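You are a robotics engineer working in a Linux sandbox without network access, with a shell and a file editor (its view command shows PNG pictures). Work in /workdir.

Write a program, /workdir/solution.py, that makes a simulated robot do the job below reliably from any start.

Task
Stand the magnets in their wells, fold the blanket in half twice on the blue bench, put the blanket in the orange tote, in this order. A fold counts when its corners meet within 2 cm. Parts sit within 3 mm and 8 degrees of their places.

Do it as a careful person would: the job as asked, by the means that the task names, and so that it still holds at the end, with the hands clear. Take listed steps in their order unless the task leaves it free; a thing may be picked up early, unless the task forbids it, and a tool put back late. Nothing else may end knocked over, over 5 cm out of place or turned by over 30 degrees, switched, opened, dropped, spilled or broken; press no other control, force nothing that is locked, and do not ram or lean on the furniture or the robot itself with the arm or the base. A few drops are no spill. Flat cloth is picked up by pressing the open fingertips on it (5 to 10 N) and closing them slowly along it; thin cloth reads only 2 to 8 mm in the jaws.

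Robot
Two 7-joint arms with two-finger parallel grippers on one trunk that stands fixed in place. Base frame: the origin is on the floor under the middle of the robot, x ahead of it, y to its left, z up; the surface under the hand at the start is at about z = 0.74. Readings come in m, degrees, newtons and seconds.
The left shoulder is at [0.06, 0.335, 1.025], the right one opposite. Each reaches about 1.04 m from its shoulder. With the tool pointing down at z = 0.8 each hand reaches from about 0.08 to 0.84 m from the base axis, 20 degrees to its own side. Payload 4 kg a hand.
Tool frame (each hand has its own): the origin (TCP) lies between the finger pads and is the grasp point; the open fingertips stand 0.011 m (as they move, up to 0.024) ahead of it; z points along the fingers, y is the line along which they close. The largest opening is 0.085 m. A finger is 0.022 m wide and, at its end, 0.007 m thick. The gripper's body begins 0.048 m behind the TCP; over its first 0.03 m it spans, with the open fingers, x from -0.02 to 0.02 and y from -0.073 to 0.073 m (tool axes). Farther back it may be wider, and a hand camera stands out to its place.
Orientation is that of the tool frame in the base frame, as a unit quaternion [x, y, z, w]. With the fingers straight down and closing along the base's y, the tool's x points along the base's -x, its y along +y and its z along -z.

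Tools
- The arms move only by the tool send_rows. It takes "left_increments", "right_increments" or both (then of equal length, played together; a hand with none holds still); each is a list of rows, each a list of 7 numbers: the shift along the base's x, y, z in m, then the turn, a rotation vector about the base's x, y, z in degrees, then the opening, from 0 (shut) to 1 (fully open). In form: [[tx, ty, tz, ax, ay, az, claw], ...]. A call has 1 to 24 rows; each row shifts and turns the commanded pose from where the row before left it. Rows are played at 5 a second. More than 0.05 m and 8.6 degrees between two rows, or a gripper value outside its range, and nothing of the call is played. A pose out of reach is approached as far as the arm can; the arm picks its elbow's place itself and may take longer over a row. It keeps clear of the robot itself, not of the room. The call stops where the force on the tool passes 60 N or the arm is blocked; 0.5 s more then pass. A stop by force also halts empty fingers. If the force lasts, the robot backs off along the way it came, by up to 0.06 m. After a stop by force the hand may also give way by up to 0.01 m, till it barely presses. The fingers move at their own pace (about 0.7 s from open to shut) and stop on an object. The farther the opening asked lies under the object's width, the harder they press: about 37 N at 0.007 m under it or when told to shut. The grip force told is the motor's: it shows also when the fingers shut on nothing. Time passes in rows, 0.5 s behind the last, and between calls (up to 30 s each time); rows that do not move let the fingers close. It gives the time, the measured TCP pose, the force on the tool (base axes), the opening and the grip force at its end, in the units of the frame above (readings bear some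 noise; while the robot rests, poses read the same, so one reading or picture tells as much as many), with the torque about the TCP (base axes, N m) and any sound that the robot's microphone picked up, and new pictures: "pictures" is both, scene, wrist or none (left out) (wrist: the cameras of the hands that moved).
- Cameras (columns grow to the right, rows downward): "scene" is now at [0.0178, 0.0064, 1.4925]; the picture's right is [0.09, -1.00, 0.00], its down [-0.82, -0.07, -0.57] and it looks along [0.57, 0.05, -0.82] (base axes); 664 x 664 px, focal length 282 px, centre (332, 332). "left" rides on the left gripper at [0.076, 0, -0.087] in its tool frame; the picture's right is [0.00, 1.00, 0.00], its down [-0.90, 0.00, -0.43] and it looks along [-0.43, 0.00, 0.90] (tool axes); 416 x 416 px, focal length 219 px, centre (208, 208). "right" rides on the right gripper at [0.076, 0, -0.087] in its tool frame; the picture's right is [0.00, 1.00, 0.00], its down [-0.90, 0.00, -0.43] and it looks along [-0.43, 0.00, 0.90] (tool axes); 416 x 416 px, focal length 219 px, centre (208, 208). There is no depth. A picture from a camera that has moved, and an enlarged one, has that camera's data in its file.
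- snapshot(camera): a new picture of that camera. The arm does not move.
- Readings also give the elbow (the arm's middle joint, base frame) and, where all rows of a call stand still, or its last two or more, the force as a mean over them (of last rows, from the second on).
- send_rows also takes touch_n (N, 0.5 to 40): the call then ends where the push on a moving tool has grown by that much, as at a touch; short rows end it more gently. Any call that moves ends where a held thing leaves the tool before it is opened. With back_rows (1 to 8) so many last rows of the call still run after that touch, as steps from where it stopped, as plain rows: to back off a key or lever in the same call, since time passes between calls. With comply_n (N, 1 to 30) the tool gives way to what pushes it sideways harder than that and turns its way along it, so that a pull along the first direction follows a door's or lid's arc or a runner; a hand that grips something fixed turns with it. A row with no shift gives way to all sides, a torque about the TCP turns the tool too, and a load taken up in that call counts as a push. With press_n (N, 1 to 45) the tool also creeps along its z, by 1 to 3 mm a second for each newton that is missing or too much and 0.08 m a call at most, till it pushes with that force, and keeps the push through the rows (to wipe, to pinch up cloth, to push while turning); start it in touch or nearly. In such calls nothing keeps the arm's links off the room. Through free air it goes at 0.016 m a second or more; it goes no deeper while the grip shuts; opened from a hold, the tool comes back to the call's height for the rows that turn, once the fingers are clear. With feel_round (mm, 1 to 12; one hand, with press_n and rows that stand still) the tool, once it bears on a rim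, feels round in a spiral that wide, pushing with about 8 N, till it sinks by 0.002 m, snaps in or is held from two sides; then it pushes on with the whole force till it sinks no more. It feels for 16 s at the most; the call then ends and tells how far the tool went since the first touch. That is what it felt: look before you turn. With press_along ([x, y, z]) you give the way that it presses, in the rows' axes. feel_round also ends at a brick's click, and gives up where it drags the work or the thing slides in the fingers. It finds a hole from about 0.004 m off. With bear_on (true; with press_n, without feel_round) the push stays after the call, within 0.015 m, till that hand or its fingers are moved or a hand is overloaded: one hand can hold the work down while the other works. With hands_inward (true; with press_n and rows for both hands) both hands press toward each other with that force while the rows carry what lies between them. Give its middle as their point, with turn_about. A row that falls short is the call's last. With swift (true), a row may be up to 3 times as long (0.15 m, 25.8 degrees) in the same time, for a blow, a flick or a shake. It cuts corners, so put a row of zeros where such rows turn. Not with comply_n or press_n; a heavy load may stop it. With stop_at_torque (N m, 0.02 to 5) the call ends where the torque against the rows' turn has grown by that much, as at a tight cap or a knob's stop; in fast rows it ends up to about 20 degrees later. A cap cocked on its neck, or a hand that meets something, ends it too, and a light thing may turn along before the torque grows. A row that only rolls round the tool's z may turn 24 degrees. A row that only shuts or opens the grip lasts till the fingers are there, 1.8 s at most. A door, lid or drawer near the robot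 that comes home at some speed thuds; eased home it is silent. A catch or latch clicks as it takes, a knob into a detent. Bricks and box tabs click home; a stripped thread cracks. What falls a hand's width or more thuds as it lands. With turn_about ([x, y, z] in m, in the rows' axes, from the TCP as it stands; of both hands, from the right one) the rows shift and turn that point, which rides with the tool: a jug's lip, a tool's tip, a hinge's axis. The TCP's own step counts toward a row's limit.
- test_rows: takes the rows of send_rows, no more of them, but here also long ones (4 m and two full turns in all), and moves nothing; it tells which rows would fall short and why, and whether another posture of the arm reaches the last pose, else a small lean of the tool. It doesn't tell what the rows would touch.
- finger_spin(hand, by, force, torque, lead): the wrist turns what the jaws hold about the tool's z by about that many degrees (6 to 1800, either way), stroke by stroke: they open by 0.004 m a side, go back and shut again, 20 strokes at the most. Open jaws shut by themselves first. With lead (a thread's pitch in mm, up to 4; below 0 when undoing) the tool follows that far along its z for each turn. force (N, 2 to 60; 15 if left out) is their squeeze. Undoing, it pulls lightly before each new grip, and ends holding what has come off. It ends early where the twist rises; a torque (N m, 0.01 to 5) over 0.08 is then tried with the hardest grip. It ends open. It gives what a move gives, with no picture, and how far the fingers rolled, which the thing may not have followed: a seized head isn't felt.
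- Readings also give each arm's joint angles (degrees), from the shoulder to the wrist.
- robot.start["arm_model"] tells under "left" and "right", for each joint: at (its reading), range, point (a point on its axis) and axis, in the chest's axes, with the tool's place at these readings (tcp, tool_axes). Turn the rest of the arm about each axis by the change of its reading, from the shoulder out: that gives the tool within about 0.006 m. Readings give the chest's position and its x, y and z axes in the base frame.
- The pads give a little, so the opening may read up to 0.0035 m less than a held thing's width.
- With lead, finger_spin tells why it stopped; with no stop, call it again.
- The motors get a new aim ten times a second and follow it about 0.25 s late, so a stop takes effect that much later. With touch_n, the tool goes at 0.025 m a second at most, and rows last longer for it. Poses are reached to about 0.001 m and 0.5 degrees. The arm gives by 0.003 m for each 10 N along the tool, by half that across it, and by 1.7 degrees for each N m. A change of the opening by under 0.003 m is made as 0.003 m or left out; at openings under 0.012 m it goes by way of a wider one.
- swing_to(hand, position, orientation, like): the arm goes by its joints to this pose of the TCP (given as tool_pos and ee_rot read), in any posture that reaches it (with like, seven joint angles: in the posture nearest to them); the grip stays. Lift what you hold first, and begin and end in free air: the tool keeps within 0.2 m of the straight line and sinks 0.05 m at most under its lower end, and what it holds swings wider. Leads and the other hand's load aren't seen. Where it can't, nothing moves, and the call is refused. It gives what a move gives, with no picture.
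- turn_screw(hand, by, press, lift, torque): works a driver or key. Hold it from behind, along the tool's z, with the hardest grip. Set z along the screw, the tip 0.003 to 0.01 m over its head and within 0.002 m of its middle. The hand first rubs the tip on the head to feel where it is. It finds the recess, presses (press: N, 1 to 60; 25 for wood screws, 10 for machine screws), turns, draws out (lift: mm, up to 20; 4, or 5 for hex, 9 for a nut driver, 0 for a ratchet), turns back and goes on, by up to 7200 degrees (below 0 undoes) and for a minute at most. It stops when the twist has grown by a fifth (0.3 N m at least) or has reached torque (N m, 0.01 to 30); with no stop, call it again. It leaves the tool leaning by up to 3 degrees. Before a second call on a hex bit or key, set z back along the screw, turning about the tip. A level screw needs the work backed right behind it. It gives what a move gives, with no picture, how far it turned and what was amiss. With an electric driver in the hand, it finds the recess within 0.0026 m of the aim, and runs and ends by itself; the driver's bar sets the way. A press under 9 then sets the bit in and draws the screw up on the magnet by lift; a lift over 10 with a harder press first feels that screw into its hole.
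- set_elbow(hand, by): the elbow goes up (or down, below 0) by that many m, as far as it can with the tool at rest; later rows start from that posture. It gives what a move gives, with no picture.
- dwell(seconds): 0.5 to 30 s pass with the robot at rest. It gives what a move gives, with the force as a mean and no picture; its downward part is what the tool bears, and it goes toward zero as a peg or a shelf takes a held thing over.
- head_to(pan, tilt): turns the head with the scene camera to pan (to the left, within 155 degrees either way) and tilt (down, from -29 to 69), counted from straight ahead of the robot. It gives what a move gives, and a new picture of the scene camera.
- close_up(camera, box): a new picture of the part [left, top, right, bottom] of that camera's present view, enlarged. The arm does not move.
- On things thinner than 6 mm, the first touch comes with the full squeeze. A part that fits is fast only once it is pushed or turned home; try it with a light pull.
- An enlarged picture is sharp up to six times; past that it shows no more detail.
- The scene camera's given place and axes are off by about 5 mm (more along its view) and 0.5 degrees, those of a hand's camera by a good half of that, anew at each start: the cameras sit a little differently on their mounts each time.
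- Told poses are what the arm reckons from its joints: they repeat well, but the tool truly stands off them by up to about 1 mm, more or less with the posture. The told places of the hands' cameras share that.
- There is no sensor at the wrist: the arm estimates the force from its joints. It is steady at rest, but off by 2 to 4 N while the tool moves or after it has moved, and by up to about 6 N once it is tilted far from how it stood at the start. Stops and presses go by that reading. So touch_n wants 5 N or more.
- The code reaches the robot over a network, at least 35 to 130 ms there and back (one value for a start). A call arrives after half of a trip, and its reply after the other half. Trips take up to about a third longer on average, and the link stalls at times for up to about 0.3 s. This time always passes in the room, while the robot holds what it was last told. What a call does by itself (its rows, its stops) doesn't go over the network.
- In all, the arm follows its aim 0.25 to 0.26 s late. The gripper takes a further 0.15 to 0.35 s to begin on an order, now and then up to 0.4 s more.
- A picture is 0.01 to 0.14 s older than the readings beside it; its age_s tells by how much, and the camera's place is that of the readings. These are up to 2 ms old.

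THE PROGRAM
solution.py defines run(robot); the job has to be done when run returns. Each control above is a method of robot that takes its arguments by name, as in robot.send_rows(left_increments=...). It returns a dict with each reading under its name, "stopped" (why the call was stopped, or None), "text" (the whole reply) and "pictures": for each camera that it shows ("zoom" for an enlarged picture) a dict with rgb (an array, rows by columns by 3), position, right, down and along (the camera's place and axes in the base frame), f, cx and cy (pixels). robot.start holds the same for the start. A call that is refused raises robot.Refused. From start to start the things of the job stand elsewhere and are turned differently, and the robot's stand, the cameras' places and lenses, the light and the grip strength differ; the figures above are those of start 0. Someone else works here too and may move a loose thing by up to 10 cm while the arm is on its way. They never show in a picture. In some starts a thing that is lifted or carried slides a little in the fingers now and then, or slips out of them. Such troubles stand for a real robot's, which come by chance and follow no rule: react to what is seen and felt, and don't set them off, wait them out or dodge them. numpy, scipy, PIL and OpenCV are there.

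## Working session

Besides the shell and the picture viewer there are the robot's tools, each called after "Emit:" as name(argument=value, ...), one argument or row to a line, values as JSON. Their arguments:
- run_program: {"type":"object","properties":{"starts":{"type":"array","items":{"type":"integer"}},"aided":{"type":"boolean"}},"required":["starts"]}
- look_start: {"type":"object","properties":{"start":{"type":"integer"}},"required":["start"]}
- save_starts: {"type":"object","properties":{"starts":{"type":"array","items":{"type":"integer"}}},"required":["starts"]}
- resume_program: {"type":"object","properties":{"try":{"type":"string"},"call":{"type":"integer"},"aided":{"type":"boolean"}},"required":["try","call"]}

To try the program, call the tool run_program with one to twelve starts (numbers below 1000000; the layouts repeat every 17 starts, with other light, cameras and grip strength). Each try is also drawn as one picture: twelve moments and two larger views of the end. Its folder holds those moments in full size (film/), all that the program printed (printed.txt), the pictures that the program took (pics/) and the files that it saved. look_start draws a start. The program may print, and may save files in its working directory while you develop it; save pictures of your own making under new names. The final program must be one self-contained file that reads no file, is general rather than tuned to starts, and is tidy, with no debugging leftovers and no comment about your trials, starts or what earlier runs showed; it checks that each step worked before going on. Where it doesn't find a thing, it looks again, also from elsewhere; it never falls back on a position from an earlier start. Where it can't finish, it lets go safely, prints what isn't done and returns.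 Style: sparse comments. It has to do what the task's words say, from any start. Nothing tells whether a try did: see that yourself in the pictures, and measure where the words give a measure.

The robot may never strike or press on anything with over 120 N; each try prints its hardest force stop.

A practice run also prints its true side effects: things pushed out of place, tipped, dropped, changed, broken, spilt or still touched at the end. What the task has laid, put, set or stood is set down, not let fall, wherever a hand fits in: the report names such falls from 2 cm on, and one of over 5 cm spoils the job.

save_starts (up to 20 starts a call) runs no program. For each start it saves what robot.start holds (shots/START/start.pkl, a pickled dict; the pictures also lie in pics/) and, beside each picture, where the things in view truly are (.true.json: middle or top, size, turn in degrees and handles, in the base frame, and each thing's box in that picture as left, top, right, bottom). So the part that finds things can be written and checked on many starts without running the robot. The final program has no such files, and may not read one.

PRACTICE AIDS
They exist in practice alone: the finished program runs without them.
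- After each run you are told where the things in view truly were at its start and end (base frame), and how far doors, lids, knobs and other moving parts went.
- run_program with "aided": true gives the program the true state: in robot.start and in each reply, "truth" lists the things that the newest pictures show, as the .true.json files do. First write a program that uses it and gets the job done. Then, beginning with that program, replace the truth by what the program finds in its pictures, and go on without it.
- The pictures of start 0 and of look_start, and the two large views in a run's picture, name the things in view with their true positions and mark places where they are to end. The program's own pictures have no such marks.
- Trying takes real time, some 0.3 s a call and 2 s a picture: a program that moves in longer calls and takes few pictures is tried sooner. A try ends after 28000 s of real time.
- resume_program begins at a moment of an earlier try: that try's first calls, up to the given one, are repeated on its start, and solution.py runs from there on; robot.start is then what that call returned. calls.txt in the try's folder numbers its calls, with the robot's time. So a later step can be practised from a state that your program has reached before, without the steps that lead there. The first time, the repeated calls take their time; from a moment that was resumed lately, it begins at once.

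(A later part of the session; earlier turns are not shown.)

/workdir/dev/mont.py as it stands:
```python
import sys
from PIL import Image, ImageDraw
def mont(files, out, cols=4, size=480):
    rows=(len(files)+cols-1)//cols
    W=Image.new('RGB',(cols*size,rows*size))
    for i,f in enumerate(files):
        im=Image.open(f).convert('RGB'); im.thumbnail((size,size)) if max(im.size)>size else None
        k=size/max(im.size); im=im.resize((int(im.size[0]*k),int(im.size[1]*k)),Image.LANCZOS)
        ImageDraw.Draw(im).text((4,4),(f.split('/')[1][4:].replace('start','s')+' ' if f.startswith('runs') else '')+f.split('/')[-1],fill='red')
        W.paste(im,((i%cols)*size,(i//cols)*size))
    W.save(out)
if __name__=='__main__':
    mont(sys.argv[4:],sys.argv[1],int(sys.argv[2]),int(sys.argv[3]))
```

```bash
cd /workdir && cat dev/t32.py dev/resume.py dev/dbg.py dev/main.py build.sh; cat dev/room.py
```

```text
def posed(p, y, z):
    x, az = np.cross(y, z), heading(y) + 90
    return pose(p, wrap(az), np.degrees(np.arctan2((z * way(az)).sum(-1), (x * way(az)).sum(-1))), np.degrees(np.arcsin(y[..., 2])))

def scoop(point, az, tilt, bank, opening, roll=0):
    x, y, z = axes(pose(point, az, tilt, bank))
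    y = y * math.cos(math.radians(roll)) + x * math.sin(math.radians(roll))
    return posed(point + shortfall(opening) * z - opening / 2 * y, y, z)

def slide(arms, poses, openings, step=0.012):
    """like glide with changing opening for the right hand"""
    track = arms.route(poses, step)
    rows = {}
    for h, q in track.items():
        turn = Rotation.concatenate([arms.turned(h), rotation(q[1:])])
        place = q[:, :3] - turn.apply([0, 0, TIP])
        steps = np.c_[np.diff(place, axis=0), (turn[1:] * turn[:-1].inv()).as_rotvec(degrees=True)]
        claw = np.linspace(arms.claw[h], openings.get(h, arms.claw[h] * STROKE) / STROKE, len(steps) + 1)[1:]
        arms.claw[h] = float(claw[-1])
        rows[h] = np.c_[steps, claw]
    print('room', arms.room(track).min())
    return arms.play(rows)

def run(robot):
    robot = Spy(robot)
    try:
        arms, bench = resumed(robot, (0.62, -0.065))
        b = Blanket(arms, bench, 0.0275)
        arms.reach({}, 'both')
        q = pose([0.555, 0.44, TOP], -90, 0)
        arms.reach({'left': moved(q, 0.05 * UP)})
        arms.go('left', moved(q, -0.008 * UP))
        press = dict(press_n=6, press_along=[0, 0, -1])
        arms.play({'left': [[0] * 6 + [1]] * 3 + [[0, 0.012, 0, 0, 0, 0, 1]] * 8}, **press)
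        arms.rise('left')
        arms.reach({}, 'both')
        mid = robot.corners().mean(0) + [0.115, 0, 0]
        (Kl, Pl), (K, P) = b.measure(Frame(at(mid, TOP), 0.0), LONG / 2, SHORT)
        e = Frame(K, heading(K - P)); L = norm(K - P)
        A, B = 'left', 'right'
        bank, wide = -50, 0.05
        grip = pose(e(-0.016, 0.012), e.az + 90, 0)
        arms.reach({A: moved(grip, 0.07 * UP)})
        b.gather({A: grip}, 0.056, 0.012, drift=-0.026 * e.ahead)
        print('lift', b.lift(A))
        arms.room = lambda track: np.ones(99)
        hold = lambda a, l, u: pose(e(a, l, u), e.az + 90, 0)
        arms.go(A, hold(-0.06, 0.018, 0.06), hold(-0.095, 0.03, 0.1), step=0.02)
        print('c', mm(robot.corners()))
        wide = 0.06
        arms.claw[B] = wide / STROKE
        start = scoop(e(-0.105, -0.025, 0.016), e.az, 12, bank, wide, 40)
        arms.go(B, moved(start, 0.1 * UP - 0.03 * e.left), moved(start, 0.02 * UP - 0.01 * e.left), start)
        arms.go(B, scoop(e(-0.105, 0.036, 0.014), e.az, 12, bank, wide, 40), step=0.012)
        print('c', mm(robot.corners()))
        slide(arms, {A: [hold(-0.062, 0.02, 0.075)], B: [scoop(e(-0.15, 0.028, 0.016), e.az, 10, bank, 0.045, 25)]}, {B: 0.045})
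        print('c', mm(robot.corners()))
        slide(arms, {A: [hold(-0.04, 0.012, 0.035)], B: [scoop(e(0.018 - L, 0.022, 0.014), e.az, 5, bank, 0.025, 5)]}, {B: 0.025})
        print('c', mm(robot.corners()))
        slide(arms, {B: [scoop(e(0.018 - L, 0.022, 0.014), e.az, 5, bank, 0.0, 0)]}, {B: 0.0}, 0.005); arms.grip([B], 0)
        print('held', arms.gap(A), arms.gap(B), mm(robot.corners()), mm(arms.tip(B)), mm(arms.tip(A)))
        if not arms.holds(B): return
        def both(k, p, az, up, lean, yaw=90, slack=0.0):
            f = Frame(k, az)
            return {A: pose(f(-0.044 - slack, 0, up), az + yaw, lean[0]), B: pose(Frame(p, az)(0.02, 0, up), az, 10, lean[1])}
        def along(f, left, up, *a):
            return both(f(0, left), f(-L, left), f.az, up, *a)
        def through(*stations, **k):
            return arms.glide({h: [s[h] for s in stations] for h in HANDS}, **k)
        g = Frame(e(0, -0.26), e.az)
        through(along(e, -0.01, 0.06, (10, -45)), along(g, 0.2, 0.1, (10, -45)), along(g, 0.075, 0.12, (10, -45)), step=0.025)
        print('dragged', arms.gap(A), arms.gap(B), mm(robot.corners()), mm(arms.tip(B)), mm(arms.tip(A)))
        for yaw, left, up, low in ((60, 0.14, 0.15, 0.09), (10, 0.17, 0.155, 0.09), (-40, 0.2, 0.14, 0.08), (-90, 0.23, 0.12, 0.07)):
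            reply = through({A: pose(g(-0.075, left, up), g.az + yaw, 0), B: pose(g(0.03 - L, left, low), g.az, 30, -20)}, step=0.025, pictures='wrist')
            zoom(robot, arms, arms.tip(A) - 0.03 * UP, 0.1)
            if yaw == -40: seen = reply
        reply = seen
        (k, ek), (p, ep) = (Outline(arms.look(h, reply), bench, g(-0.1, 0.3), 0.3).corner(unit(g.left + s * g.ahead)) for h, s in ((A, 1), (B, -1)))
        print('mid', mm(robot.corners()), mm(k), mm(p), bool(ek), bool(ep), norm(k - p))
        az = heading(k - p); t = Frame(k, az)
        def land(back, up, lean, yaw):
            return both(k - back[0] * t.left, p - back[1] * t.left, az, up, lean, yaw, 0.02)
        through(land((0.045, 0.05), 0.05, (0, -5), -80), land((0.012, 0.026), 0.018, (0, 0), -90), step=0.02)
        arms.look(B); arms.look(A)
        state(robot, arms, 'RES held', t)
        arms.grip(HANDS, 0.08)
        arms.look(B); arms.look(A)
        arms.rise(*HANDS, z=TOP + 0.12)
        arms.reach({}, 'both')
        zoom(robot, arms, g(-0.1, 0.27, 0.0))
        state(robot, arms, 'RES fold2', t)
        b.inspect(Frame(g(-0.12, 0.27), 0.0).box(0.3, 0.25))
    except Exception:
        print(_tb.format_exc())


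def resumed(robot, centre=(0.52, -0.265), az=0.0, claw=1.0):
    arms = Arms.__new__(Arms); arms.robot = robot; arms.now = robot.start; arms.claw = {h: claw for h in HANDS}; arms.gain = {}; arms.shift = {}
    tote = Tote.__new__(Tote); Frame.__init__(tote, np.array([*centre, TOP]), az); tote.length, tote.width = 0.345, 0.228
    bench = Bench.__new__(Bench); bench.tote = tote
    bench.cells = cells = grid(tote(0.1, 0.4), Bench.RADIUS, Bench.CELL)
    u, v = tote.local(cells)
    bench.space = np.minimum.reduce([u + 0.21, 0.42 - u, v + 0.21, 0.71 - v]); bench.clutter = np.maximum(0.71 - v, 0)
    bench.heap = tote(0.05, 0.42); bench.front = Frame(tote(-0.21, 0.3), az); bench.ahead = bench.front.ahead; bench.depth = 0.63
    spots = cells[::3, ::3].reshape(-1, 3)
    bench.spots = spots[(bench.room(spots) > 0.012) & (norm(spots - bench.heap) < 0.55)]
    bench.middle = bench.spots[bench.room(bench.spots).argmax()]
    arms.focus = bench.middle
    return arms, bench

mm = lambda x: np.round(1000 * np.array(x)).astype(int).tolist()
def state(robot, arms, name, g):
    c = robot.corners(); d = c - c.mean(0)
    print(name, mm(np.c_[d @ g.ahead, d @ g.left, d[:, 2]]), 'worst', mm(max(norm(p - q) for p in c for q in c)), 'mid', mm(c.mean(0)), [arms.gap(h) for h in HANDS], robot.truth['blanket']['top_z'], robot.truth['blanket']['lies_open'])

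def zoom(robot, arms, point, size=0.16):
    view = View(robot.snapshot(camera='scene')['pictures']['scene']) if not hasattr(arms, 'sv') else arms.sv
    arms.sv = view
    px = view.pixel(point); r = view.f * size / norm(point - view.place)
    robot.close_up(camera='scene', box=[int(px[0] - r), int(px[1] - r), int(px[0] + r), int(px[1] + r)])


import time as _time, traceback as _tb, builtins as _bi, json as _json
np.set_printoptions(precision=4, suppress=True, linewidth=220, legacy='1.25')
_LOG = open('log.txt', 'w', buffering=1)
def print(*a):
    _LOG.write('## ' + ' '.join(map(str, a)) + '\n')
    if a[0] in ('size', 'follow', 'pinch', 'stretch', 'tail', 'flap', 'found') and _SPY and 'blanket' in _SPY[0].truth:
        c = _SPY[0].corners(); d = [int(1000 * norm(c[i] - c[j])) for i, j in ((0, 1), (1, 2), (2, 3), (3, 0), (0, 2), (1, 3))]
        rel = np.round(1000 * (c - c.mean(0))).astype(int).tolist() if max(d) < 80 else np.round(1000 * (c - [0, 0, TOP])).astype(int).tolist()
        _LOG.write(f'##      TRUE {d} {rel} top {_SPY[0].truth["blanket"]["top_z"]}\n')
_SPY = []

class Spy:
    def __init__(s, robot):
        _SPY.append(s); s.r = robot; s.start = robot.start; s.Refused = robot.Refused; s.n = 0; s.truth = {}; s.note(robot.start); s.t0 = _time.time(); s.last = None; s.cap = 1e9; s.t = 0
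    def note(s, r):
        for t in r.get('truth') or []: s.truth[t['name']] = t
    def corners(s): return np.array(s.truth['blanket']['own_corners'])
    def __getattr__(s, name):
        def f(**k):
            if s.t > s.cap: raise TimeoutError('cap')
            r = getattr(s.r, name)(**k); s.n += 1; s.note(r); s.t = r.get('time') or s.t
            who = '<'.join(x.name for x in _tb.extract_stack()[::-1] if x.name not in ('f', 'call', 'play', 'glide', 'go', '<module>', 'run', '_run_code', '_run_module_as_main', '_run_module_code', 'run_path', '<listcomp>', '<dictcomp>'))
            who = '<'.join(who.split('<')[:5])
            line = f'[{s.n}] {name} {who} t={r.get("time")} real={_time.time()-s.t0:.0f} {"+".join(r.get("pictures") or {})}'
            if 'time' in r:
                for h in HANDS:
                    if h + '_increments' in k or k.get('hand') == h:
                        tip = np.array(r[h + '_tool_pos']) + Rotation.from_quat(r[h + '_ee_rot']).apply([0, 0, TIP])
                        line += f' | {h[0]} {tip} F{r[h+"_ft_force"]} gap {r[h+"_finger_gap"]} g{r[h+"_grasp_force"]} q{np.round(r[h+"_joint angles"]).astype(int)}'
            _LOG.write(line + '\n')
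            for l in r['text'].split('\n'):
                if not l.startswith(('left_', 'right_', 'time', 'chest', 'head pan', 'left joints', 'right joints', 'taken', 'stops so far')): _LOG.write('     > ' + l[:200] + '\n')
            if 'blanket' in s.truth and s.truth['blanket']['own_corners'] != s.last:
                s.last = s.truth['blanket']['own_corners']
                _LOG.write(f'     c {s.last} open {s.truth["blanket"]["lies_open"]} top {s.truth["blanket"]["top_z"]}\n')
            return r
        return f


# ---------------------------------------------------------------- the job

def clear_off(arms):
    """Opens both hands and takes them away from the work."""
    for hand in HANDS:
        with contextlib.suppress(Setback):
            arms.rise(hand, z=TOP + 0.1)
    with contextlib.suppress(Setback):
        arms.reach({})


def run(robot):
    arms = Arms(robot)
    undone = 'the magnets, the folds and the blanket in the tote'
    try:
        for hand in HANDS:
            arms.swing(hand, arms.rest_pose(hand))
        for hand in HANDS:
            arms.look(hand)
        magnets = Magnets(arms, sight_tote(arms))
        magnets.stand()
        print('STAGE magnets', arms.now['time'])
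        undone = 'the folds and the blanket in the tote'
        Blanket(arms, survey_bench(arms, magnets.tote), magnets.bed()).fold_and_store()
        undone = 'the magnets'
        magnets.check()
    except Setback as setback:
        print(f'Not done: {undone}; {setback}.')
    clear_off(arms)
#!/bin/sh
cat dev/core.py dev/room.py dev/magnets.py dev/cloth.py dev/main.py dev/dbg.py dev/resume.py ${1:-dev/t1.py} > solution.py && python3 -m py_compile solution.py


# ---------------------------------------------------------------- the tote and the bench

RIM, FLOOR = 0.032, 0.004


class Tote(Frame):
    """The tote's middle and long axis, as one view shows them."""

    def __init__(self, view, az):
        ring = next(iter(rings(view.orange())), None)
        if ring is None:
            raise Setback('the tote is not in view')
        rim = view.ground(ring, TOP + RIM)
        centre, size, turn = cv2.minAreaRect(rim[:, :2].astype(np.float32))
        self.width, self.length = sorted(size)
        if not 0.12 < self.width < self.length < 0.6:
            raise Setback('the tote is not in view')
        turn += 90 * (size[0] < size[1])
        super().__init__(np.r_[centre, TOP], az + wrap(2 * (turn - az)) / 2)
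        hull = cv2.contourArea(cv2.convexHull(rim[:, :2].astype(np.float32)))
        self.whole = view.shows(rim, 3).all() and ring[:, 1].max() < 0.81 * len(view.rgb) and hull > 0.94 * self.width * self.length

    def outside(self, points):
        """How far points lie outside the rim."""
        ahead, left = self.local(points)
        return np.maximum(abs(ahead) - self.length / 2, abs(left) - self.width / 2)

    def divider(self, wells):
        """Where along the tote the wall behind the row of wells stands, given where that is."""
        return 2 * wells - math.copysign(self.length / 2, wells)


def sight_tote(arms):
    """The tote as the scene camera shows it."""
    view = arms.look('scene')
    pan = float(heading(view.axes[2]))
    for turn in (35, -35, 70, -70, 0):
        try:
            return Tote(view, pan)
        except Setback:
            view = arms.look('scene', arms.call('head_to', pan=pan + turn, tilt=50))
    raise Setback('the tote was not found')


def survey_tote(arms, tote):
    """The tote and a view of it from above."""
    for margin in (0.07, 0.12, 0.18, 0.12):
        view = arms.overlook(tote.shifted(0, RIM).box(tote.length + margin, tote.width + margin))
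        try:
            tote = Tote(view, tote.az)
        except Setback:
            arms.reach({})
            tote = sight_tote(arms)
            continue
        print('tote', tote.origin, tote.az, tote.length, tote.width, tote.whole)
        if tote.whole:
            return tote, view
    raise Setback('got no clear view of the tote')


class Bench:
    """A map of the blue bench: its near edge, the blanket's place, and the room round that."""
    CELL, RADIUS = 0.005, 0.9

    def __init__(self, views, centre, tote):
        self.tote = tote
        self.cells = cells = grid(at(centre, TOP), self.RADIUS, self.CELL)
        blue = ndimage.binary_opening(np.any([v.sample(v.pale_blue(), cells) > 0.5 for v in views], 0), iterations=2)
        if not blue.any():
            raise Setback('the bench is not in view')
        ring = rings(ndimage.binary_closing(blue, iterations=4))[0]
        hull = filled(cv2.convexHull(ring), blue)
        yellow = np.any([v.sample(v.yellow(), cells) > 0.5 for v in views], 0) & hull & ~blue
        heap = next(iter(rings(ndimage.binary_opening(yellow, iterations=2))), None)
        if heap is None:
            raise Setback('the blanket is not in view')
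        heap = filled(heap, blue)
        self.heap = cells[heap].mean(0)
        free = (blue | ndimage.binary_dilation(heap, iterations=4)) & hull
        free = ~ndimage.binary_opening(~free, iterations=2, border_value=1) | (tote.outside(cells) < 0.03) & hull
        self.space = self.CELL * (ndimage.distance_transform_edt(free) - ndimage.distance_transform_edt(~free) - 2)
        self.clutter = self.CELL * ndimage.distance_transform_edt(~ndimage.binary_opening(hull & ~free, iterations=3))
        self.front = self.near_edge(ring)
        self.ahead = self.front.ahead
        self.depth = self.front.local(cells[hull])[0].max()
        spots = cells[::3, ::3].reshape(-1, 3)
        self.spots = spots[(self.room(spots) > 0.012) & (norm(spots - self.heap) < 0.55)]
        self.middle = self.spots[self.room(self.spots).argmax()]

    def near_edge(self, ring):
        rim = self.cells[ring[:, 1], ring[:, 0]]
        corners = cv2.approxPolyDP(cv2.convexHull(ring), 3, True)[:, 0]
        corners = self.cells[corners[:, 1], corners[:, 0]]
        sides = [line(a, b) for a, b in zip(corners, np.roll(corners, 1, 0))]
        sides = [Frame(f.origin, f.az + 180 * (f.local(self.heap)[0] < 0)) for f in sides]
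        f = max(sides, key=lambda f: (f.origin @ f.ahead > 0) * (abs(f.local(rim)[0]) < 0.015).sum())
        ahead, left = f.local(rim[abs(f.local(rim)[0]) < 0.02])
        slope, offset = np.polyfit(left, ahead, 1)
        return Frame(f(offset + 2 * self.CELL), wrap(f.az - math.degrees(slope)))

    def read(self, field, points):
        index = (points[..., :2] - self.cells[0, 0, :2]) / self.CELL
        values = ndimage.map_coordinates(field, index.reshape(-1, 2).T, order=1, mode='nearest')
        return values.reshape(index.shape[:-1])

    def room(self, points):
        """How far points lie from anything that is not free bench."""
        return np.minimum(self.read(self.space, points), self.tote.outside(points))

    def crowding(self, points):
        """A cost for cloth that is drawn along close by the tote or other things."""
        return (np.maximum(0.07 - np.minimum(self.read(self.clutter, points), self.tote.outside(points)), 0).max(0) / 0.025) ** 2

    def headroom(self, centres, radii):
        """How far some balls keep from what stands on the bench and from the wall behind it."""
        outside = self.tote.outside(centres)
        floor = np.where(abs(outside) < 0.7 * radii + 0.004, RIM + 0.004, (outside < 0) * 0.008)
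        wall = self.depth - 0.05 - self.front.local(centres)[0]
        floor = np.where(self.read(self.clutter, centres) < radii + 0.01, np.where(wall < 0.22, 0.3, 0.13), floor)
        return (np.minimum(centres[..., 2] - TOP - floor, wall) - radii).min(-1)

    def edge(self, margin):
        """Frames along the near edge that have free bench to both sides."""
        along = self.front.local(self.heap)[1] + np.arange(-0.5, 0.5, 0.01)[:, None]
        room = np.min([self.room(self.front(a, along + s * margin)) for a in (0.04, 0.14, 0.24) for s in (-1, 0, 1)], 0)
        along = along[room >= min(room.max(), 0.004)]
        return Frame(self.front(0, along), np.full(len(along), self.front.az))


def line(left, right):
    return Frame((left + right) / 2, heading(left - right) - 90)


def survey_bench(arms, tote):
    """Maps the bench from the head and both hands; the head turns for more views if need be."""
    reply = arms.reach({}, pictures='both')
    views = [arms.look(camera, reply) for camera in ('scene', *HANDS)]
    for turn in (35, -35, 0):
        with contextlib.suppress(Setback):
            bench = Bench(views, arms.focus, tote)
            arms.focus = bench.middle
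            return bench
        views.append(arms.look('scene', arms.call('head_to', pan=float(heading(tote.origin)) + turn, tilt=50)))
    raise Setback('the blanket was not found on the blue bench')
```

```bash
cd /workdir && cat dev/magnets.py; grep -v '^ *$' runs/075_start53/log.txt | tail -70 | cut -c1-260
```

```text
# ---------------------------------------------------------------- the magnets

KNOB, KNOB_LEVEL, WELL, WELL_DEPTH, WELL_LEVEL = 0.011, 0.029, 0.017, 0.01, 0.011
CARRY = 0.047


def knobs(view, level=KNOB_LEVEL):
    return [p for p in view.patches(view.deep_blue(), TOP + level) if 0.65 * KNOB < p.radius < 1.6 * KNOB]


def wells(view):
    red = view.r - (view.g + view.b) / 2
    floors = (view.r > 1.2 * view.g) & (red > 15) & (red > 0.45 * ndimage.maximum_filter(red, 7))
    return [p for p in view.patches(floors, TOP + WELL_LEVEL) if 0.75 * WELL < p.radius < 1.2 * WELL and p.roundness > 0.75]


def apart(a, b):
    return norm((a - b)[..., :2])


def nearest(patches, point):
    best = min(patches, key=lambda p: apart(p.middle, point), default=None)
    if best is None or apart(best.middle, point) > 0.02:
        raise Setback('a magnet or a well is not where it was seen')
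    return best


def lying_way(knob):
    """The way from the stem to the knob of a magnet that lies on its side."""
    spread = knob.points - knob.middle
    along, across = np.linalg.svd(spread, full_matrices=False)[2][:2]
    return along * np.sign((spread @ along) @ (spread @ across) ** 2)


def gripping(point, az, tilt, foot):
    """The pose in which the fingertips hold the knob of a magnet that stands at a point."""
    q = pose(at(point, TOP + foot + KNOB_LEVEL), az, tilt)
    return moved(q, 0.011 * axes(q)[2])


def peering(point, az, tilt):
    """A pose from which the hand's camera looks steeply down on a point, past the fingers."""
    q = pose(at(point, TOP + 0.075), az, np.minimum(tilt, 30))
    x, _, z = axes(q)
    slant = np.radians(np.clip(0, q[..., 4:5] - 20, q[..., 4:5] + 8))
    return moved(q, at(0.111 * z - 0.076 * x, 0) - 0.15 * np.tan(slant) * way(q[..., 3]))


class Magnets:
    def __init__(self, arms, tote):
        self.arms, self.tote = arms, tote
        self.seats = []

    def loose(self, view):
        """The magnets in view that have not been stood in a well."""
        return [p.middle for p in knobs(view) if self.tote.outside(p.middle) < 0.25
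                and all(apart(p.middle, self.tote(*seat)) > 0.01 for seat in self.seats)]

    def survey(self):
        """The loose magnets and the empty wells."""
        self.tote, view = survey_tote(self.arms, self.tote)
        seen = [p.middle for p in knobs(view, FLOOR + KNOB_LEVEL)]
        self.seats = [seat for seat in self.seats if any(apart(p, self.tote(*seat)) < 0.006 for p in seen)]
        print('survey', len(self.seats), np.array(self.loose(view)).ravel(), len(wells(view)))
        return self.loose(view), [p.middle for p in wells(view) if self.tote.outside(p.middle) < -WELL]

    def search(self):
        """Looks for loose magnets all round the tote."""
        for ahead, left in ((0.2, 0), (-0.25, 0), (0, -0.25), (0, 0.3), (0.25, -0.2), (0.25, 0.3)):
            view = self.arms.overlook(Frame(self.tote(ahead, left), self.tote.az).box(0.3, 0.3))
            loose = [p for p in self.loose(view) if self.tote.outside(p) > 0]
            if loose:
                return loose
        return []

    def foot(self, magnet):
        return FLOOR * (self.tote.outside(magnet) < 0)

    def effort(self, hand, q):
        idle = OTHER[hand]
        return (strain(hand, q) + straightness(hand, q) + (wrap(q[..., 3] - outward(hand, q)) / 250) ** 2
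                + 5 * (clearance({hand: q, idle: self.arms.rest_pose(idle)}) < 0.08))

    def plan(self, magnet, well, others):
        """The hand, its tilt, and its headings at the magnet and at the well."""
        tote, tilts = self.tote, np.arange(-25, 41, 5)
        picks = gripping(magnet, (tote.az + np.arange(0, 360, 15))[:, None], tilts, 0)
        drops = gripping(well, (tote.az + np.arange(0, 360, 90))[:, None], tilts, FLOOR)
        x, y, z = (a[..., None, :] for a in axes(picks))
        edges = np.array(list(itertools.product((-0.011, 0, 0.011), (-0.028, -0.018, 0.018, 0.028), (0, 0.02))))
        fingers = picks[..., None, :3] + edges[:, :1] * x + edges[:, 1:2] * y - edges[:, 2:] * z
        divider = abs(tote.local(fingers)[0] - tote.divider(tote.local(well)[0])) + np.maximum(tote.outside(fingers), 0)
        room = np.min([abs(tote.outside(fingers)), divider, *(apart(fingers, p) - KNOB for p in others)], 0).min(-1)
        plans = []
        for h in HANDS:
            pick_cost, drop_cost = (self.effort(h, q) + strain(h, peering(p, q[..., 3], tilts))
                                    for q, p in ((picks, magnet), (drops, well)))
            pick_cost += (np.maximum(0.012 - room, 0) / 0.008) ** 2
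            drop_cost[1::2] += 0.15
            cost = pick_cost.min(0) + drop_cost.min(0) + (tilts / 45) ** 2
            i = cost.argmin()
            plans.append((cost[i], h, tilts[i], picks[pick_cost[:, i].argmin(), i, 3], drops[drop_cost[:, i].argmin(), i, 3]))
        print('plan', min(plans))
        return min(plans)[1:]

    def calibrate(self, hand):
        for spot in (self.tote(0.1, 0.25), self.tote(0.05), self.tote(0, 0.2), self.tote(0.3, 0.2)):
            if hand not in self.arms.shift:
                self.arms.view_at(hand, easiest(hand, at(spot, TOP + 0.1) - 0.03 * way(outward(hand, spot)), tilts=(0, 70))[0])

    def carry(self, hand, *points, **options):
        self.arms.go(hand, *points, **options)
        if not self.arms.holds(hand):
            raise Setback('the magnet slipped out')

    def grasp(self, hand, q):
        """Comes down round the knob and grips it."""
        arms = self.arms
        arms.go(hand, moved(q, 0.045 * UP), moved(q, 0.028 * UP))
        arms.go(hand, q, step=0.005, ease=False, touch_n=8)
        if arms.tip(hand)[2] > q[2] + 0.011:
            raise Setback('something is in the way of the fingers')
        arms.grip([hand], 0)
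        print('miss', q[:3] - arms.tip(hand), arms.gap(hand))
        if not KNOB < arms.gap(hand) < 2.4 * KNOB:
            raise Setback('missed the magnet')

    def lower(self, hand, q):
        """Comes down toward a pose until the magnet bears on something; gives the height that is left."""
        self.carry(hand, moved(q, -0.008 * UP), step=0.0025, ease=False, touch_n=7)
        return self.arms.tip(hand)[2] - q[2]

    def bring(self, hand, q, up=0.02):
        """Carries the magnet over the tote's rim, and down to just above a pose."""
        here = self.arms.pose(hand)
        z = max(here[2], q[2] + CARRY - FLOOR)
        self.carry(hand, moved(here, (z - here[2]) * UP), moved(q, (z - q[2]) * UP), step=0.035)
        self.carry(hand, moved(q, up * UP), step=0.005, ease=False, touch_n=8)

    def set_upright(self, hand, view, magnet):
        """Lays a tipped magnet out on the tote's floor, where there is room to turn it onto its base."""
        arms, foot = self.arms, self.foot(magnet)
        knob = nearest(knobs(view, foot + KNOB), magnet)
        axis = lying_way(knob)
        flips, tilts = np.array([0, 180])[:, None, None], np.arange(0, 31, 10)[:, None]
        ways = self.tote.az + np.arange(0, 360, 15)
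        spots = self.tote(0, 0, FLOOR) + 0.06 * way(ways)
        start = pose(at(knob.middle + 0.004 * axis, TOP + foot + 0.004), heading(axis) + flips, tilts)
        start[..., 2] += KNOB * np.sin(np.radians(tilts))
        rest = pose(spots, ways + flips, tilts)
        rest[..., 2] = start[..., 2] - foot + FLOOR
        under, over = pose(spots + 0.006 * UP, ways, -25), pose(spots + 0.03 * UP, ways, 55)
        cost = sum(self.effort(hand, q) for q in (start, rest, under, over)) + (tilts / 30) ** 2
        i, j, k = np.unravel_index(cost.argmin(), cost.shape)
        print('upright', cost.min(), knob.middle, axis, start[i, j, 0], rest[i, j, k])
        arms.claw[hand] = 0.04 / STROKE
        self.grasp(hand, start[i, j, 0])
        self.bring(hand, rest[i, j, k], 0.008)
        self.lower(hand, rest[i, j, k])
        arms.grip([hand], 0.04)
        arms.rise(hand, z=TOP + 0.06)
        knob = nearest(knobs(arms.view_from(hand, peering(spots[k], ways[k], 0), rest=2), FLOOR + KNOB), spots[k])
        axis = lying_way(knob)
        self.grasp(hand, pose(at(knob.middle + 0.002 * axis, under[k, 2]), heading(axis), -25))
        self.bring(hand, over[k], 0.014)
        self.lower(hand, over[k])
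        arms.grip([hand], 0.045)

    def insert(self, hand, q):
        """Lowers the held magnet into a well, trying round the aim if it lands on the rim."""
        self.bring(hand, q, WELL_DEPTH + 0.005)
        for offset in (np.zeros(3), *0.0017 * way(q[3] + np.array([0, 180, 60, 240, 120, 300]))):
            if offset.any():
                self.carry(hand, moved(self.arms.pose(hand), 0.004 * UP), moved(q, offset + (WELL_DEPTH + 0.005) * UP))
            height = self.lower(hand, moved(q, offset))
            print('height', height, q[:3] - self.arms.tip(hand))
            if height < 0.7 * WELL_DEPTH:
                return
        raise Setback('the magnet did not go into its well')

    def move(self, magnet, well, others):
        """Looks closely at the well and at the magnet, and brings the one into the other."""
        arms, foot = self.arms, self.foot(magnet)
        hand, tilt, pick_az, drop_az = self.plan(magnet, well, others)
        self.calibrate(hand)
        arms.reach({hand: moved(peering(well, drop_az, tilt), 0.04 * UP)})
        arms.claw[hand] = (0.031 if foot else 0.036) / STROKE
        grip = None
        try:
            if well is not magnet:
                well = nearest(wells(arms.view_from(hand, peering(well, drop_az, tilt), rest=2)), well).middle
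            view = arms.view_from(hand, peering(magnet, pick_az, tilt), rest=2)
            knob = nearest(knobs(view, foot + KNOB_LEVEL), magnet)
            print('knob', knob.middle, knob.radius, knob.roundness, 'well', well)
            if knob.roundness < 0.84:
                return self.set_upright(hand, view, knob.middle)
            q = gripping(knob.middle, pick_az, tilt, foot)
            self.grasp(hand, q)
            grip = arms.pose(hand)
            ahead = (q - grip)[:3] @ way(pick_az)
            if well is magnet:
                grip = pose(self.tote(0, 0, grip[2] - TOP), pick_az, tilt)
                raise Setback('a magnet covers the last well')
            self.insert(hand, gripping(well - ahead * way(drop_az), drop_az, tilt, FLOOR + grip[2] - q[2]))
            self.seats.append(self.tote.local(well))
        except Setback as setback:
            print('setback', setback)
            if arms.holds(hand):
                grip = pose(self.tote(0, 0, 0.03), *arms.pose(hand)[3:]) if grip is None else grip
                self.bring(hand, grip, 0.012)
                self.lower(hand, moved(grip, -0.015 * UP))
        finally:
            arms.grip([hand], max(0.031, arms.gap(hand)))
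            arms.rise(hand, z=TOP + 0.08)

    def stand(self):
        """Stands magnets in the wells until all are full."""
        for _ in range(20):
            loose, empty = self.survey()
            empty = empty or [p for p in loose if self.tote.outside(p) < 0]
            if self.seats and not empty:
                return
            loose = loose or self.search()
            if not loose or not empty:
                break
            magnet = min(loose, key=self.tote.outside)
            others = [p for p in loose if p is not magnet] + [self.tote(*seat) for seat in self.seats]
            with contextlib.suppress(Setback):
                self.move(magnet, max(empty, key=lambda p: apart(p, magnet)), others)
        raise Setback('not every well has its magnet')

    def check(self):
        count = len(self.seats)
        self.survey()
        if len(self.seats) < count:
            raise Setback('a magnet has left its well')

    def bed(self):
        """Where along the tote the middle of its large compartment lies."""
        wells = np.mean(self.seats, 0)[0]
        return (self.tote.divider(wells) - math.copysign(self.tote.length / 2, wells)) / 2
[8] send_rows reach t=209.9 real=34  | l [0.6488 0.2179 0.8099] F[0.3, -1.9, -1.7] gap 0.0849 g0.0 q[ 15  50   9  68  -8  62 -95]
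[9] send_rows gather t=211.5 real=36  | l [0.6491 0.2161 0.7416] F[1.8, -2.9, 0.1] gap 0.0559 g0.1 q[ 14  55   7  72  -8  53 -95]
[10] send_rows gather t=212.9 real=39  | l [0.6501 0.2163 0.7377] F[1.5, -2.6, 7.0] gap 0.0564 g1.9 q[ 14  56   7  71  -8  53 -95]
[11] send_rows gather t=214.8 real=47  | l [0.6272 0.2155 0.7428] F[3.4, -1.2, 7.7] gap 0.012 g4.2 q[ 15  52   7  78  -8  48 -95]
     c [[0.449, 0.567, 0.741], [0.437, 0.211, 0.741], [0.436, 0.205, 0.741], [0.444, 0.558, 0.741]] open 0.49 top 0.761
## pinch [(0.012, 7.7)]
##      TRUE [356, 6, 353, 10, 362, 347] [[449, 567, 1], [437, 211, 1], [436, 205, 1], [444, 558, 1]] top 0.761
[12] send_rows lift t=217.4 real=57  | l [0.6232 0.2161 0.7623] F[1.9, -0.2, -2.4] gap 0.0039 g8.0 q[ 15  51   8  78  -8  51 -95]
     c [[0.45, 0.567, 0.741], [0.437, 0.211, 0.741], [0.436, 0.204, 0.741], [0.445, 0.558, 0.741]] open 0.48 top 0.781
## lifted [(0.0039, 8.0)]
## lift True
[13] send_rows  t=219.6 real=68  | l [0.5707 0.2354 0.8402] F[1.6, -1.8, -1.3] gap 0.0039 g8.0 q[ 16  39   9  86  -7  56 -95]
     c [[0.454, 0.565, 0.741], [0.431, 0.209, 0.741], [0.43, 0.202, 0.741], [0.449, 0.557, 0.741]] open 0.41 top 0.859
## c [[454, 565, 741], [431, 209, 741], [430, 202, 741], [449, 557, 741]]
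[14] send_rows  t=223.5 real=81  | r [0.5424 0.2028 0.7674] F[2.4, 0.7, 3.8] gap 0.0605 g0.0 q[  7  69 -47  94  -8  -8  28]
[15] send_rows  t=225.9 real=88  | r [0.542  0.263  0.7664] F[0.8, -0.4, 2.1] gap 0.0605 g0.1 q[ 17  69 -43  86 -12  -5  25]
## c [[454, 565, 741], [431, 209, 741], [430, 202, 741], [449, 557, 741]]
## room 1.0
[16] send_rows slide t=227.3 real=94  | l [0.6038 0.2251 0.8147] F[2.1, -1.6, -1.9] gap 0.0039 g7.8 q[ 16  44   9  80  -7  56 -95] | r [0.5069 0.2499 0.769 ] F[1.9, 1.4, 1.2] gap 0.0449 g0.0 q[ 14  68 -46  92 -19  -9  18]
     c [[0.454, 0.565, 0.741], [0.43, 0.209, 0.741], [0.428, 0.202, 0.742], [0.449, 0.557, 0.741]] open 0.45 top 0.833
## c [[454, 565, 741], [430, 209, 741], [428, 202, 742], [449, 557, 741]]
## room 1.0
[17] send_rows slide t=228.8 real=102  | l [0.6249 0.2176 0.7756] F[1.0, -2.6, -0.9] gap 0.0039 g8.1 q[ 16  50   9  76  -8  54 -95] | r [0.4504 0.2366 0.763 ] F[3.5, 3.2, 1.7] gap 0.0248 g0.0 q[ 11  70 -51  99 -26 -11   9]
     c [[0.454, 0.563, 0.741], [0.442, 0.214, 0.768], [0.442, 0.208, 0.771], [0.448, 0.554, 0.741]] open 0.48 top 0.794
## c [[454, 563, 741], [442, 214, 768], [442, 208, 771], [448, 554, 741]]
## room 1.0
[18] send_rows slide t=230.0 real=107  | r [0.4519 0.2279 0.7541] F[2.8, 1.7, 3.3] gap 0.0023 g29.6 q[  9  73 -53 100 -26 -12   7]
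     c [[0.452, 0.561, 0.741], [0.443, 0.212, 0.766], [0.445, 0.206, 0.772], [0.447, 0.552, 0.741]] open 0.48 top 0.794
[19] send_rows grip t=230.8 real=110  | r [0.4518 0.2279 0.7542] F[2.8, 1.6, 3.4] gap 0.0023 g29.6 q[  9  73 -53 100 -26 -12   7]
## held 0.0039 0.0023 [[452, 561, 741], [443, 212, 766], [445, 206, 772], [447, 552, 741]] [452, 228, 754] [625, 217, 775]
[20] send_rows through t=233.9 real=134  | l [0.619  0.0193 0.8598] F[0.6, -1.4, -1.7] gap 0.0039 g7.4 q[  38   59   15   41   -5   86 -118] | r [0.4522 0.0214 0.8596] F[0.7, 1.1, -0.4] gap 0.0023 g29.4 q[-19  49 -57 122 -27  -3   6]
     c [[0.432, 0.301, 0.741], [0.441, 0.008, 0.873], [0.442, 0.002, 0.879], [0.427, 0.292, 0.741]] open 0.4 top 0.88
## dragged 0.0039 0.0023 [[432, 301, 741], [441, 8, 873], [442, 2, 879], [427, 292, 741]] [452, 21, 860] [619, 19, 860]
[21] send_rows through t=236.2 real=156 right+left | l [0.5895 0.0858 0.8906] F[-1.5, -1.8, -2.2] gap 0.0039 g8.3 q[ 26  43   3  67  -3  70 -82] | r [0.4616 0.0862 0.8302] F[1.1, 2.0, 1.7] gap 0.0023 g30.0 q[ 44  35 -14 115 -82 -21  28]
     c [[0.429, 0.294, 0.741], [0.445, 0.081, 0.843], [0.443, 0.079, 0.851], [0.426, 0.285, 0.741]] open 0.32 top 0.909
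[22] snapshot zoom t=None real=157 scene
[23] close_up zoom t=None real=159 zoom
     > 11.45 times; it has an f, cx and cy of its own
[24] send_rows through t=238.9 real=181 right+left | l [0.5898 0.1151 0.8952] F[1.5, -3.5, -1.2] gap 0.0039 g7.5 q[ 18  42  -8  69   6  69 -36] | r [0.4631 0.1158 0.8298] F[-0.2, -1.0, 2.7] gap 0.0023 g29.9 q[ 46  37 -14 110 -89 -22  36]
     c [[0.429, 0.291, 0.741], [0.446, 0.11, 0.843], [0.445, 0.109, 0.85], [0.426, 0.281, 0.741]] open 0.31 top 0.914
[25] close_up zoom t=None real=183 zoom
     > 11.45 times; it has an f, cx and cy of its own
[26] send_rows through t=241.6 real=206 right+left | l [0.5904 0.1452 0.8788] F[-0.6, -3.1, -0.1] gap 0.0039 g7.6 q[  8  43 -20  73  14  66  11] | r [0.462  0.1455 0.8197] F[0.5, -1.3, 1.3] gap 0.0023 g30.0 q[ 48  40 -14 106 -90 -24  35]
     c [[0.429, 0.291, 0.741], [0.445, 0.14, 0.833], [0.444, 0.139, 0.84], [0.426, 0.281, 0.741]] open 0.31 top 0.898
[27] close_up zoom t=None real=207 zoom
     > 11.65 times; it has an f, cx and cy of its own
[28] send_rows through t=244.2 real=230 right+left | l [0.5897 0.1746 0.8601] F[1.0, -0.9, -0.9] gap 0.0037 g7.7 q[ -1  46 -33  76  25  66  56] | r [0.4629 0.177  0.8102] F[0.0, 0.5, 1.0] gap 0.0023 g29.8 q[ 50  44 -15 101 -95 -26  40]
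     c [[0.429, 0.291, 0.741], [0.446, 0.172, 0.823], [0.445, 0.17, 0.831], [0.426, 0.281, 0.741]] open 0.29 top 0.879
[29] close_up zoom t=None real=232 zoom
     > 11.86 times; it has an f, cx and cy of its own
## mid [[429, 291, 741], [446, 172, 823], [445, 170, 831], [426, 281, 741]] [654, 333, 740] [429, 289, 740] True True 0.2296414112184499
[30] send_rows through t=247.4 real=259  | l [0.5929 0.3093 0.7588] F[-0.9, -2.7, 2.2] gap 0.0037 g7.2 q[-13  51 -27  86  28  49  56] | r [0.4531 0.2682 0.7596] F[0.2, 0.4, 3.2] gap 0.0028 g29.5 q[  48   71  -43   45 -128  -71  110]
     c [[0.429, 0.29, 0.741], [0.443, 0.265, 0.779], [0.443, 0.267, 0.786], [0.426, 0.279, 0.742]] open 0.25 top 0.786
[31] snapshot look t=None real=260 right
[32] snapshot look t=None real=262 left
## RES held [[-3, 16, -21], [6, -12, 17], [6, -10, 24], [-8, 5, -20]] worst 52 mid [435, 275, 762] [0.0037, 0.0028] 0.786 0.25
[33] send_rows grip t=249.4 real=274  | l [0.5932 0.3093 0.7582] F[-0.1, -1.3, 0.5] gap 0.0805 g0.1 q[-13  51 -27  86  28  49  56] | r [0.4534 0.2672 0.7582] F[1.6, 0.3, 0.0] gap 0.08 g0.0 q[  48   71  -43   45 -128  -71  110]
     c [[0.431, 0.291, 0.741], [0.446, 0.3, 0.744], [0.448, 0.317, 0.746], [0.428, 0.281, 0.741]] open 0.27 top 0.786
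[34] snapshot look t=None real=276 right
[35] snapshot look t=None real=277 left
[36] send_rows rise t=251.3 real=286  | l [0.5938 0.3099 0.8605] F[2.0, -0.8, -2.6] gap 0.0805 g0.1 q[-15  43 -31  81  23  62  60] | r [0.4532 0.2679 0.86  ] F[0.3, 0.4, -0.6] gap 0.08 g0.1 q[  49   66  -46   37 -130  -82  115]
[37] send_rows rise<reach t=252.6 real=288  | l [0.5935 0.3092 0.8794] F[2.8, -1.1, -1.0] gap 0.0851 g0.1 q[-15  41 -31  80  22  65  60] | r [0.4508 0.2637 0.88  ] F[1.4, 1.5, 0.4] gap 0.0849 g0.0 q[  49   64  -47   37 -130  -84  116]
[38] send_rows reach t=257.3 real=293  | l [0.4359 0.6652 1.0606] F[2.4, -1.5, -2.0] gap 0.0851 g0.1 q[-48   8  -6  96   1  51   0]
[39] swing_to swing<reach t=266.3 real=303  | r [ 0.557  -0.2769  1.0601] F[1.3, 2.5, -1.2] gap 0.0849 g0.1 q[ 8  7  3 98 -1 50  2]
[40] send_rows reach t=267.0 real=307 scene+right+left | l [0.4346 0.6652 1.0591] F[1.9, -0.8, -1.6] gap 0.0851 g0.0 q[-48   8  -6  96   1  51   0] | r [ 0.556  -0.2762  1.0601] F[1.7, 1.3, -2.1] gap 0.0849 g0.1 q[ 8  7  3 97 -1 51  1]
[41] close_up zoom t=None real=308 zoom
     > 7.91 times; it has an f, cx and cy of its own
## RES fold2 [[-8, -5, -2], [8, 1, 1], [13, 18, 3], [-13, -14, -2]] worst 41 mid [438, 297, 743] [0.0851, 0.0849] 0.763 0.27
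[42] send_rows reach<view_at<overlook<inspect t=270.6 real=313 left | l [0.5074 0.2034 0.9606] F[0.7, -2.1, -2.1] gap 0.0851 g0.1 q[ -1  20 -30  98  22  57 -54]
## shift left [-0.0012  0.0018 -0.0002] [0.9925 1.     0.9765]
```

```bash
cd /workdir && ls runs/075_start53/pics/*.png && grep -n -E 'slide|held|^## c|RES|mid' runs/074_start53/log.txt | cut -c1-250 && python3 dev/mont.py v/a.png 3 520 $(ls runs/075_start53/pics/*.png | tail -9)
```

```text
runs/075_start53/pics/086_left.png
runs/075_start53/pics/086_right.png
runs/075_start53/pics/087_left.png
runs/075_start53/pics/087_scene.png
runs/075_start53/pics/093_left.png
runs/075_start53/pics/093_scene.png
runs/075_start53/pics/094_left.png
runs/075_start53/pics/110_left.png
runs/075_start53/pics/110_right.png
runs/075_start53/pics/111_scene.png
runs/075_start53/pics/112_zoom.png
runs/075_start53/pics/113_left.png
runs/075_start53/pics/113_right.png
runs/075_start53/pics/114_zoom.png
runs/075_start53/pics/115_left.png
runs/075_start53/pics/115_right.png
runs/075_start53/pics/116_zoom.png
runs/075_start53/pics/117_left.png
runs/075_start53/pics/117_right.png
runs/075_start53/pics/118_zoom.png
runs/075_start53/pics/120_right.png
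runs/075_start53/pics/121_left.png
runs/075_start53/pics/124_right.png
runs/075_start53/pics/125_left.png
runs/075_start53/pics/131_left.png
runs/075_start53/pics/131_right.png
runs/075_start53/pics/131_scene.png
runs/075_start53/pics/132_zoom.png
runs/075_start53/pics/133_left.png
28:## c [[457, 568, 741], [424, 212, 741], [422, 206, 741], [451, 559, 741]]
35:## c [[457, 568, 741], [424, 212, 741], [422, 206, 741], [451, 559, 741]]
37:[19] send_rows slide t=228.3 real=93  | l [0.6035 0.2254 0.8151] F[1.6, -1.6, -1.8] gap 0.0028 g29.8 q[ 15  44   8  80  -7  56 -94] | r [0.5071 0.2498 0.7698] F[1.1, 1.7, 2.1] gap 0.0453 g0.0 q[ 14  68 -46  93 -18  -9  18]
42:## c [[458, 568, 741], [420, 213, 741], [418, 206, 741], [452, 559, 741]]
44:[22] send_rows slide t=230.0 real=101  | l [0.6252 0.217  0.7747] F[0.5, -3.6, 0.5] gap 0.0028 g29.2 q[ 16  50   8  76  -8  54 -95] | r [0.4578 0.2376 0.7626] F[3.4, 1.2, 2.6] gap 0.0248 g0.1 q[ 11  71 -51  98 -26 -10   9]
49:## c [[458, 568, 741], [425, 215, 758], [426, 208, 763], [452, 559, 741]]
51:[25] send_rows slide t=231.4 real=107  | r [0.4598 0.229  0.754 ] F[1.7, 2.2, 2.8] gap 0.0023 g29.5 q[  9  72 -52  98 -27  -9   7]
55:## held 0.0028 0.0023 [[456, 566, 741], [426, 216, 762], [426, 212, 772], [451, 558, 741]] [460, 229, 754] [625, 217, 775]
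61:## mid [[435, 297, 741], [418, 147, 871], [417, 155, 881], [431, 288, 741]] [664, 314, 740] [433, 296, 740] True True 0.23224994751979325
66:## RES held [[6, 16, -17], [-3, -15, 13], [-4, -8, 21], [1, 7, -16]] worst 46 mid [430, 281, 758] [0.0028, 0.0023] 0.783 0.23
78:## RES fold2 [[-19, -25, -3], [19, 27, 3], [25, 32, 2], [-25, -34, -2]] worst 83 mid [491, 358, 744] [0.0851, 0.0851] 0.79 0.26
```

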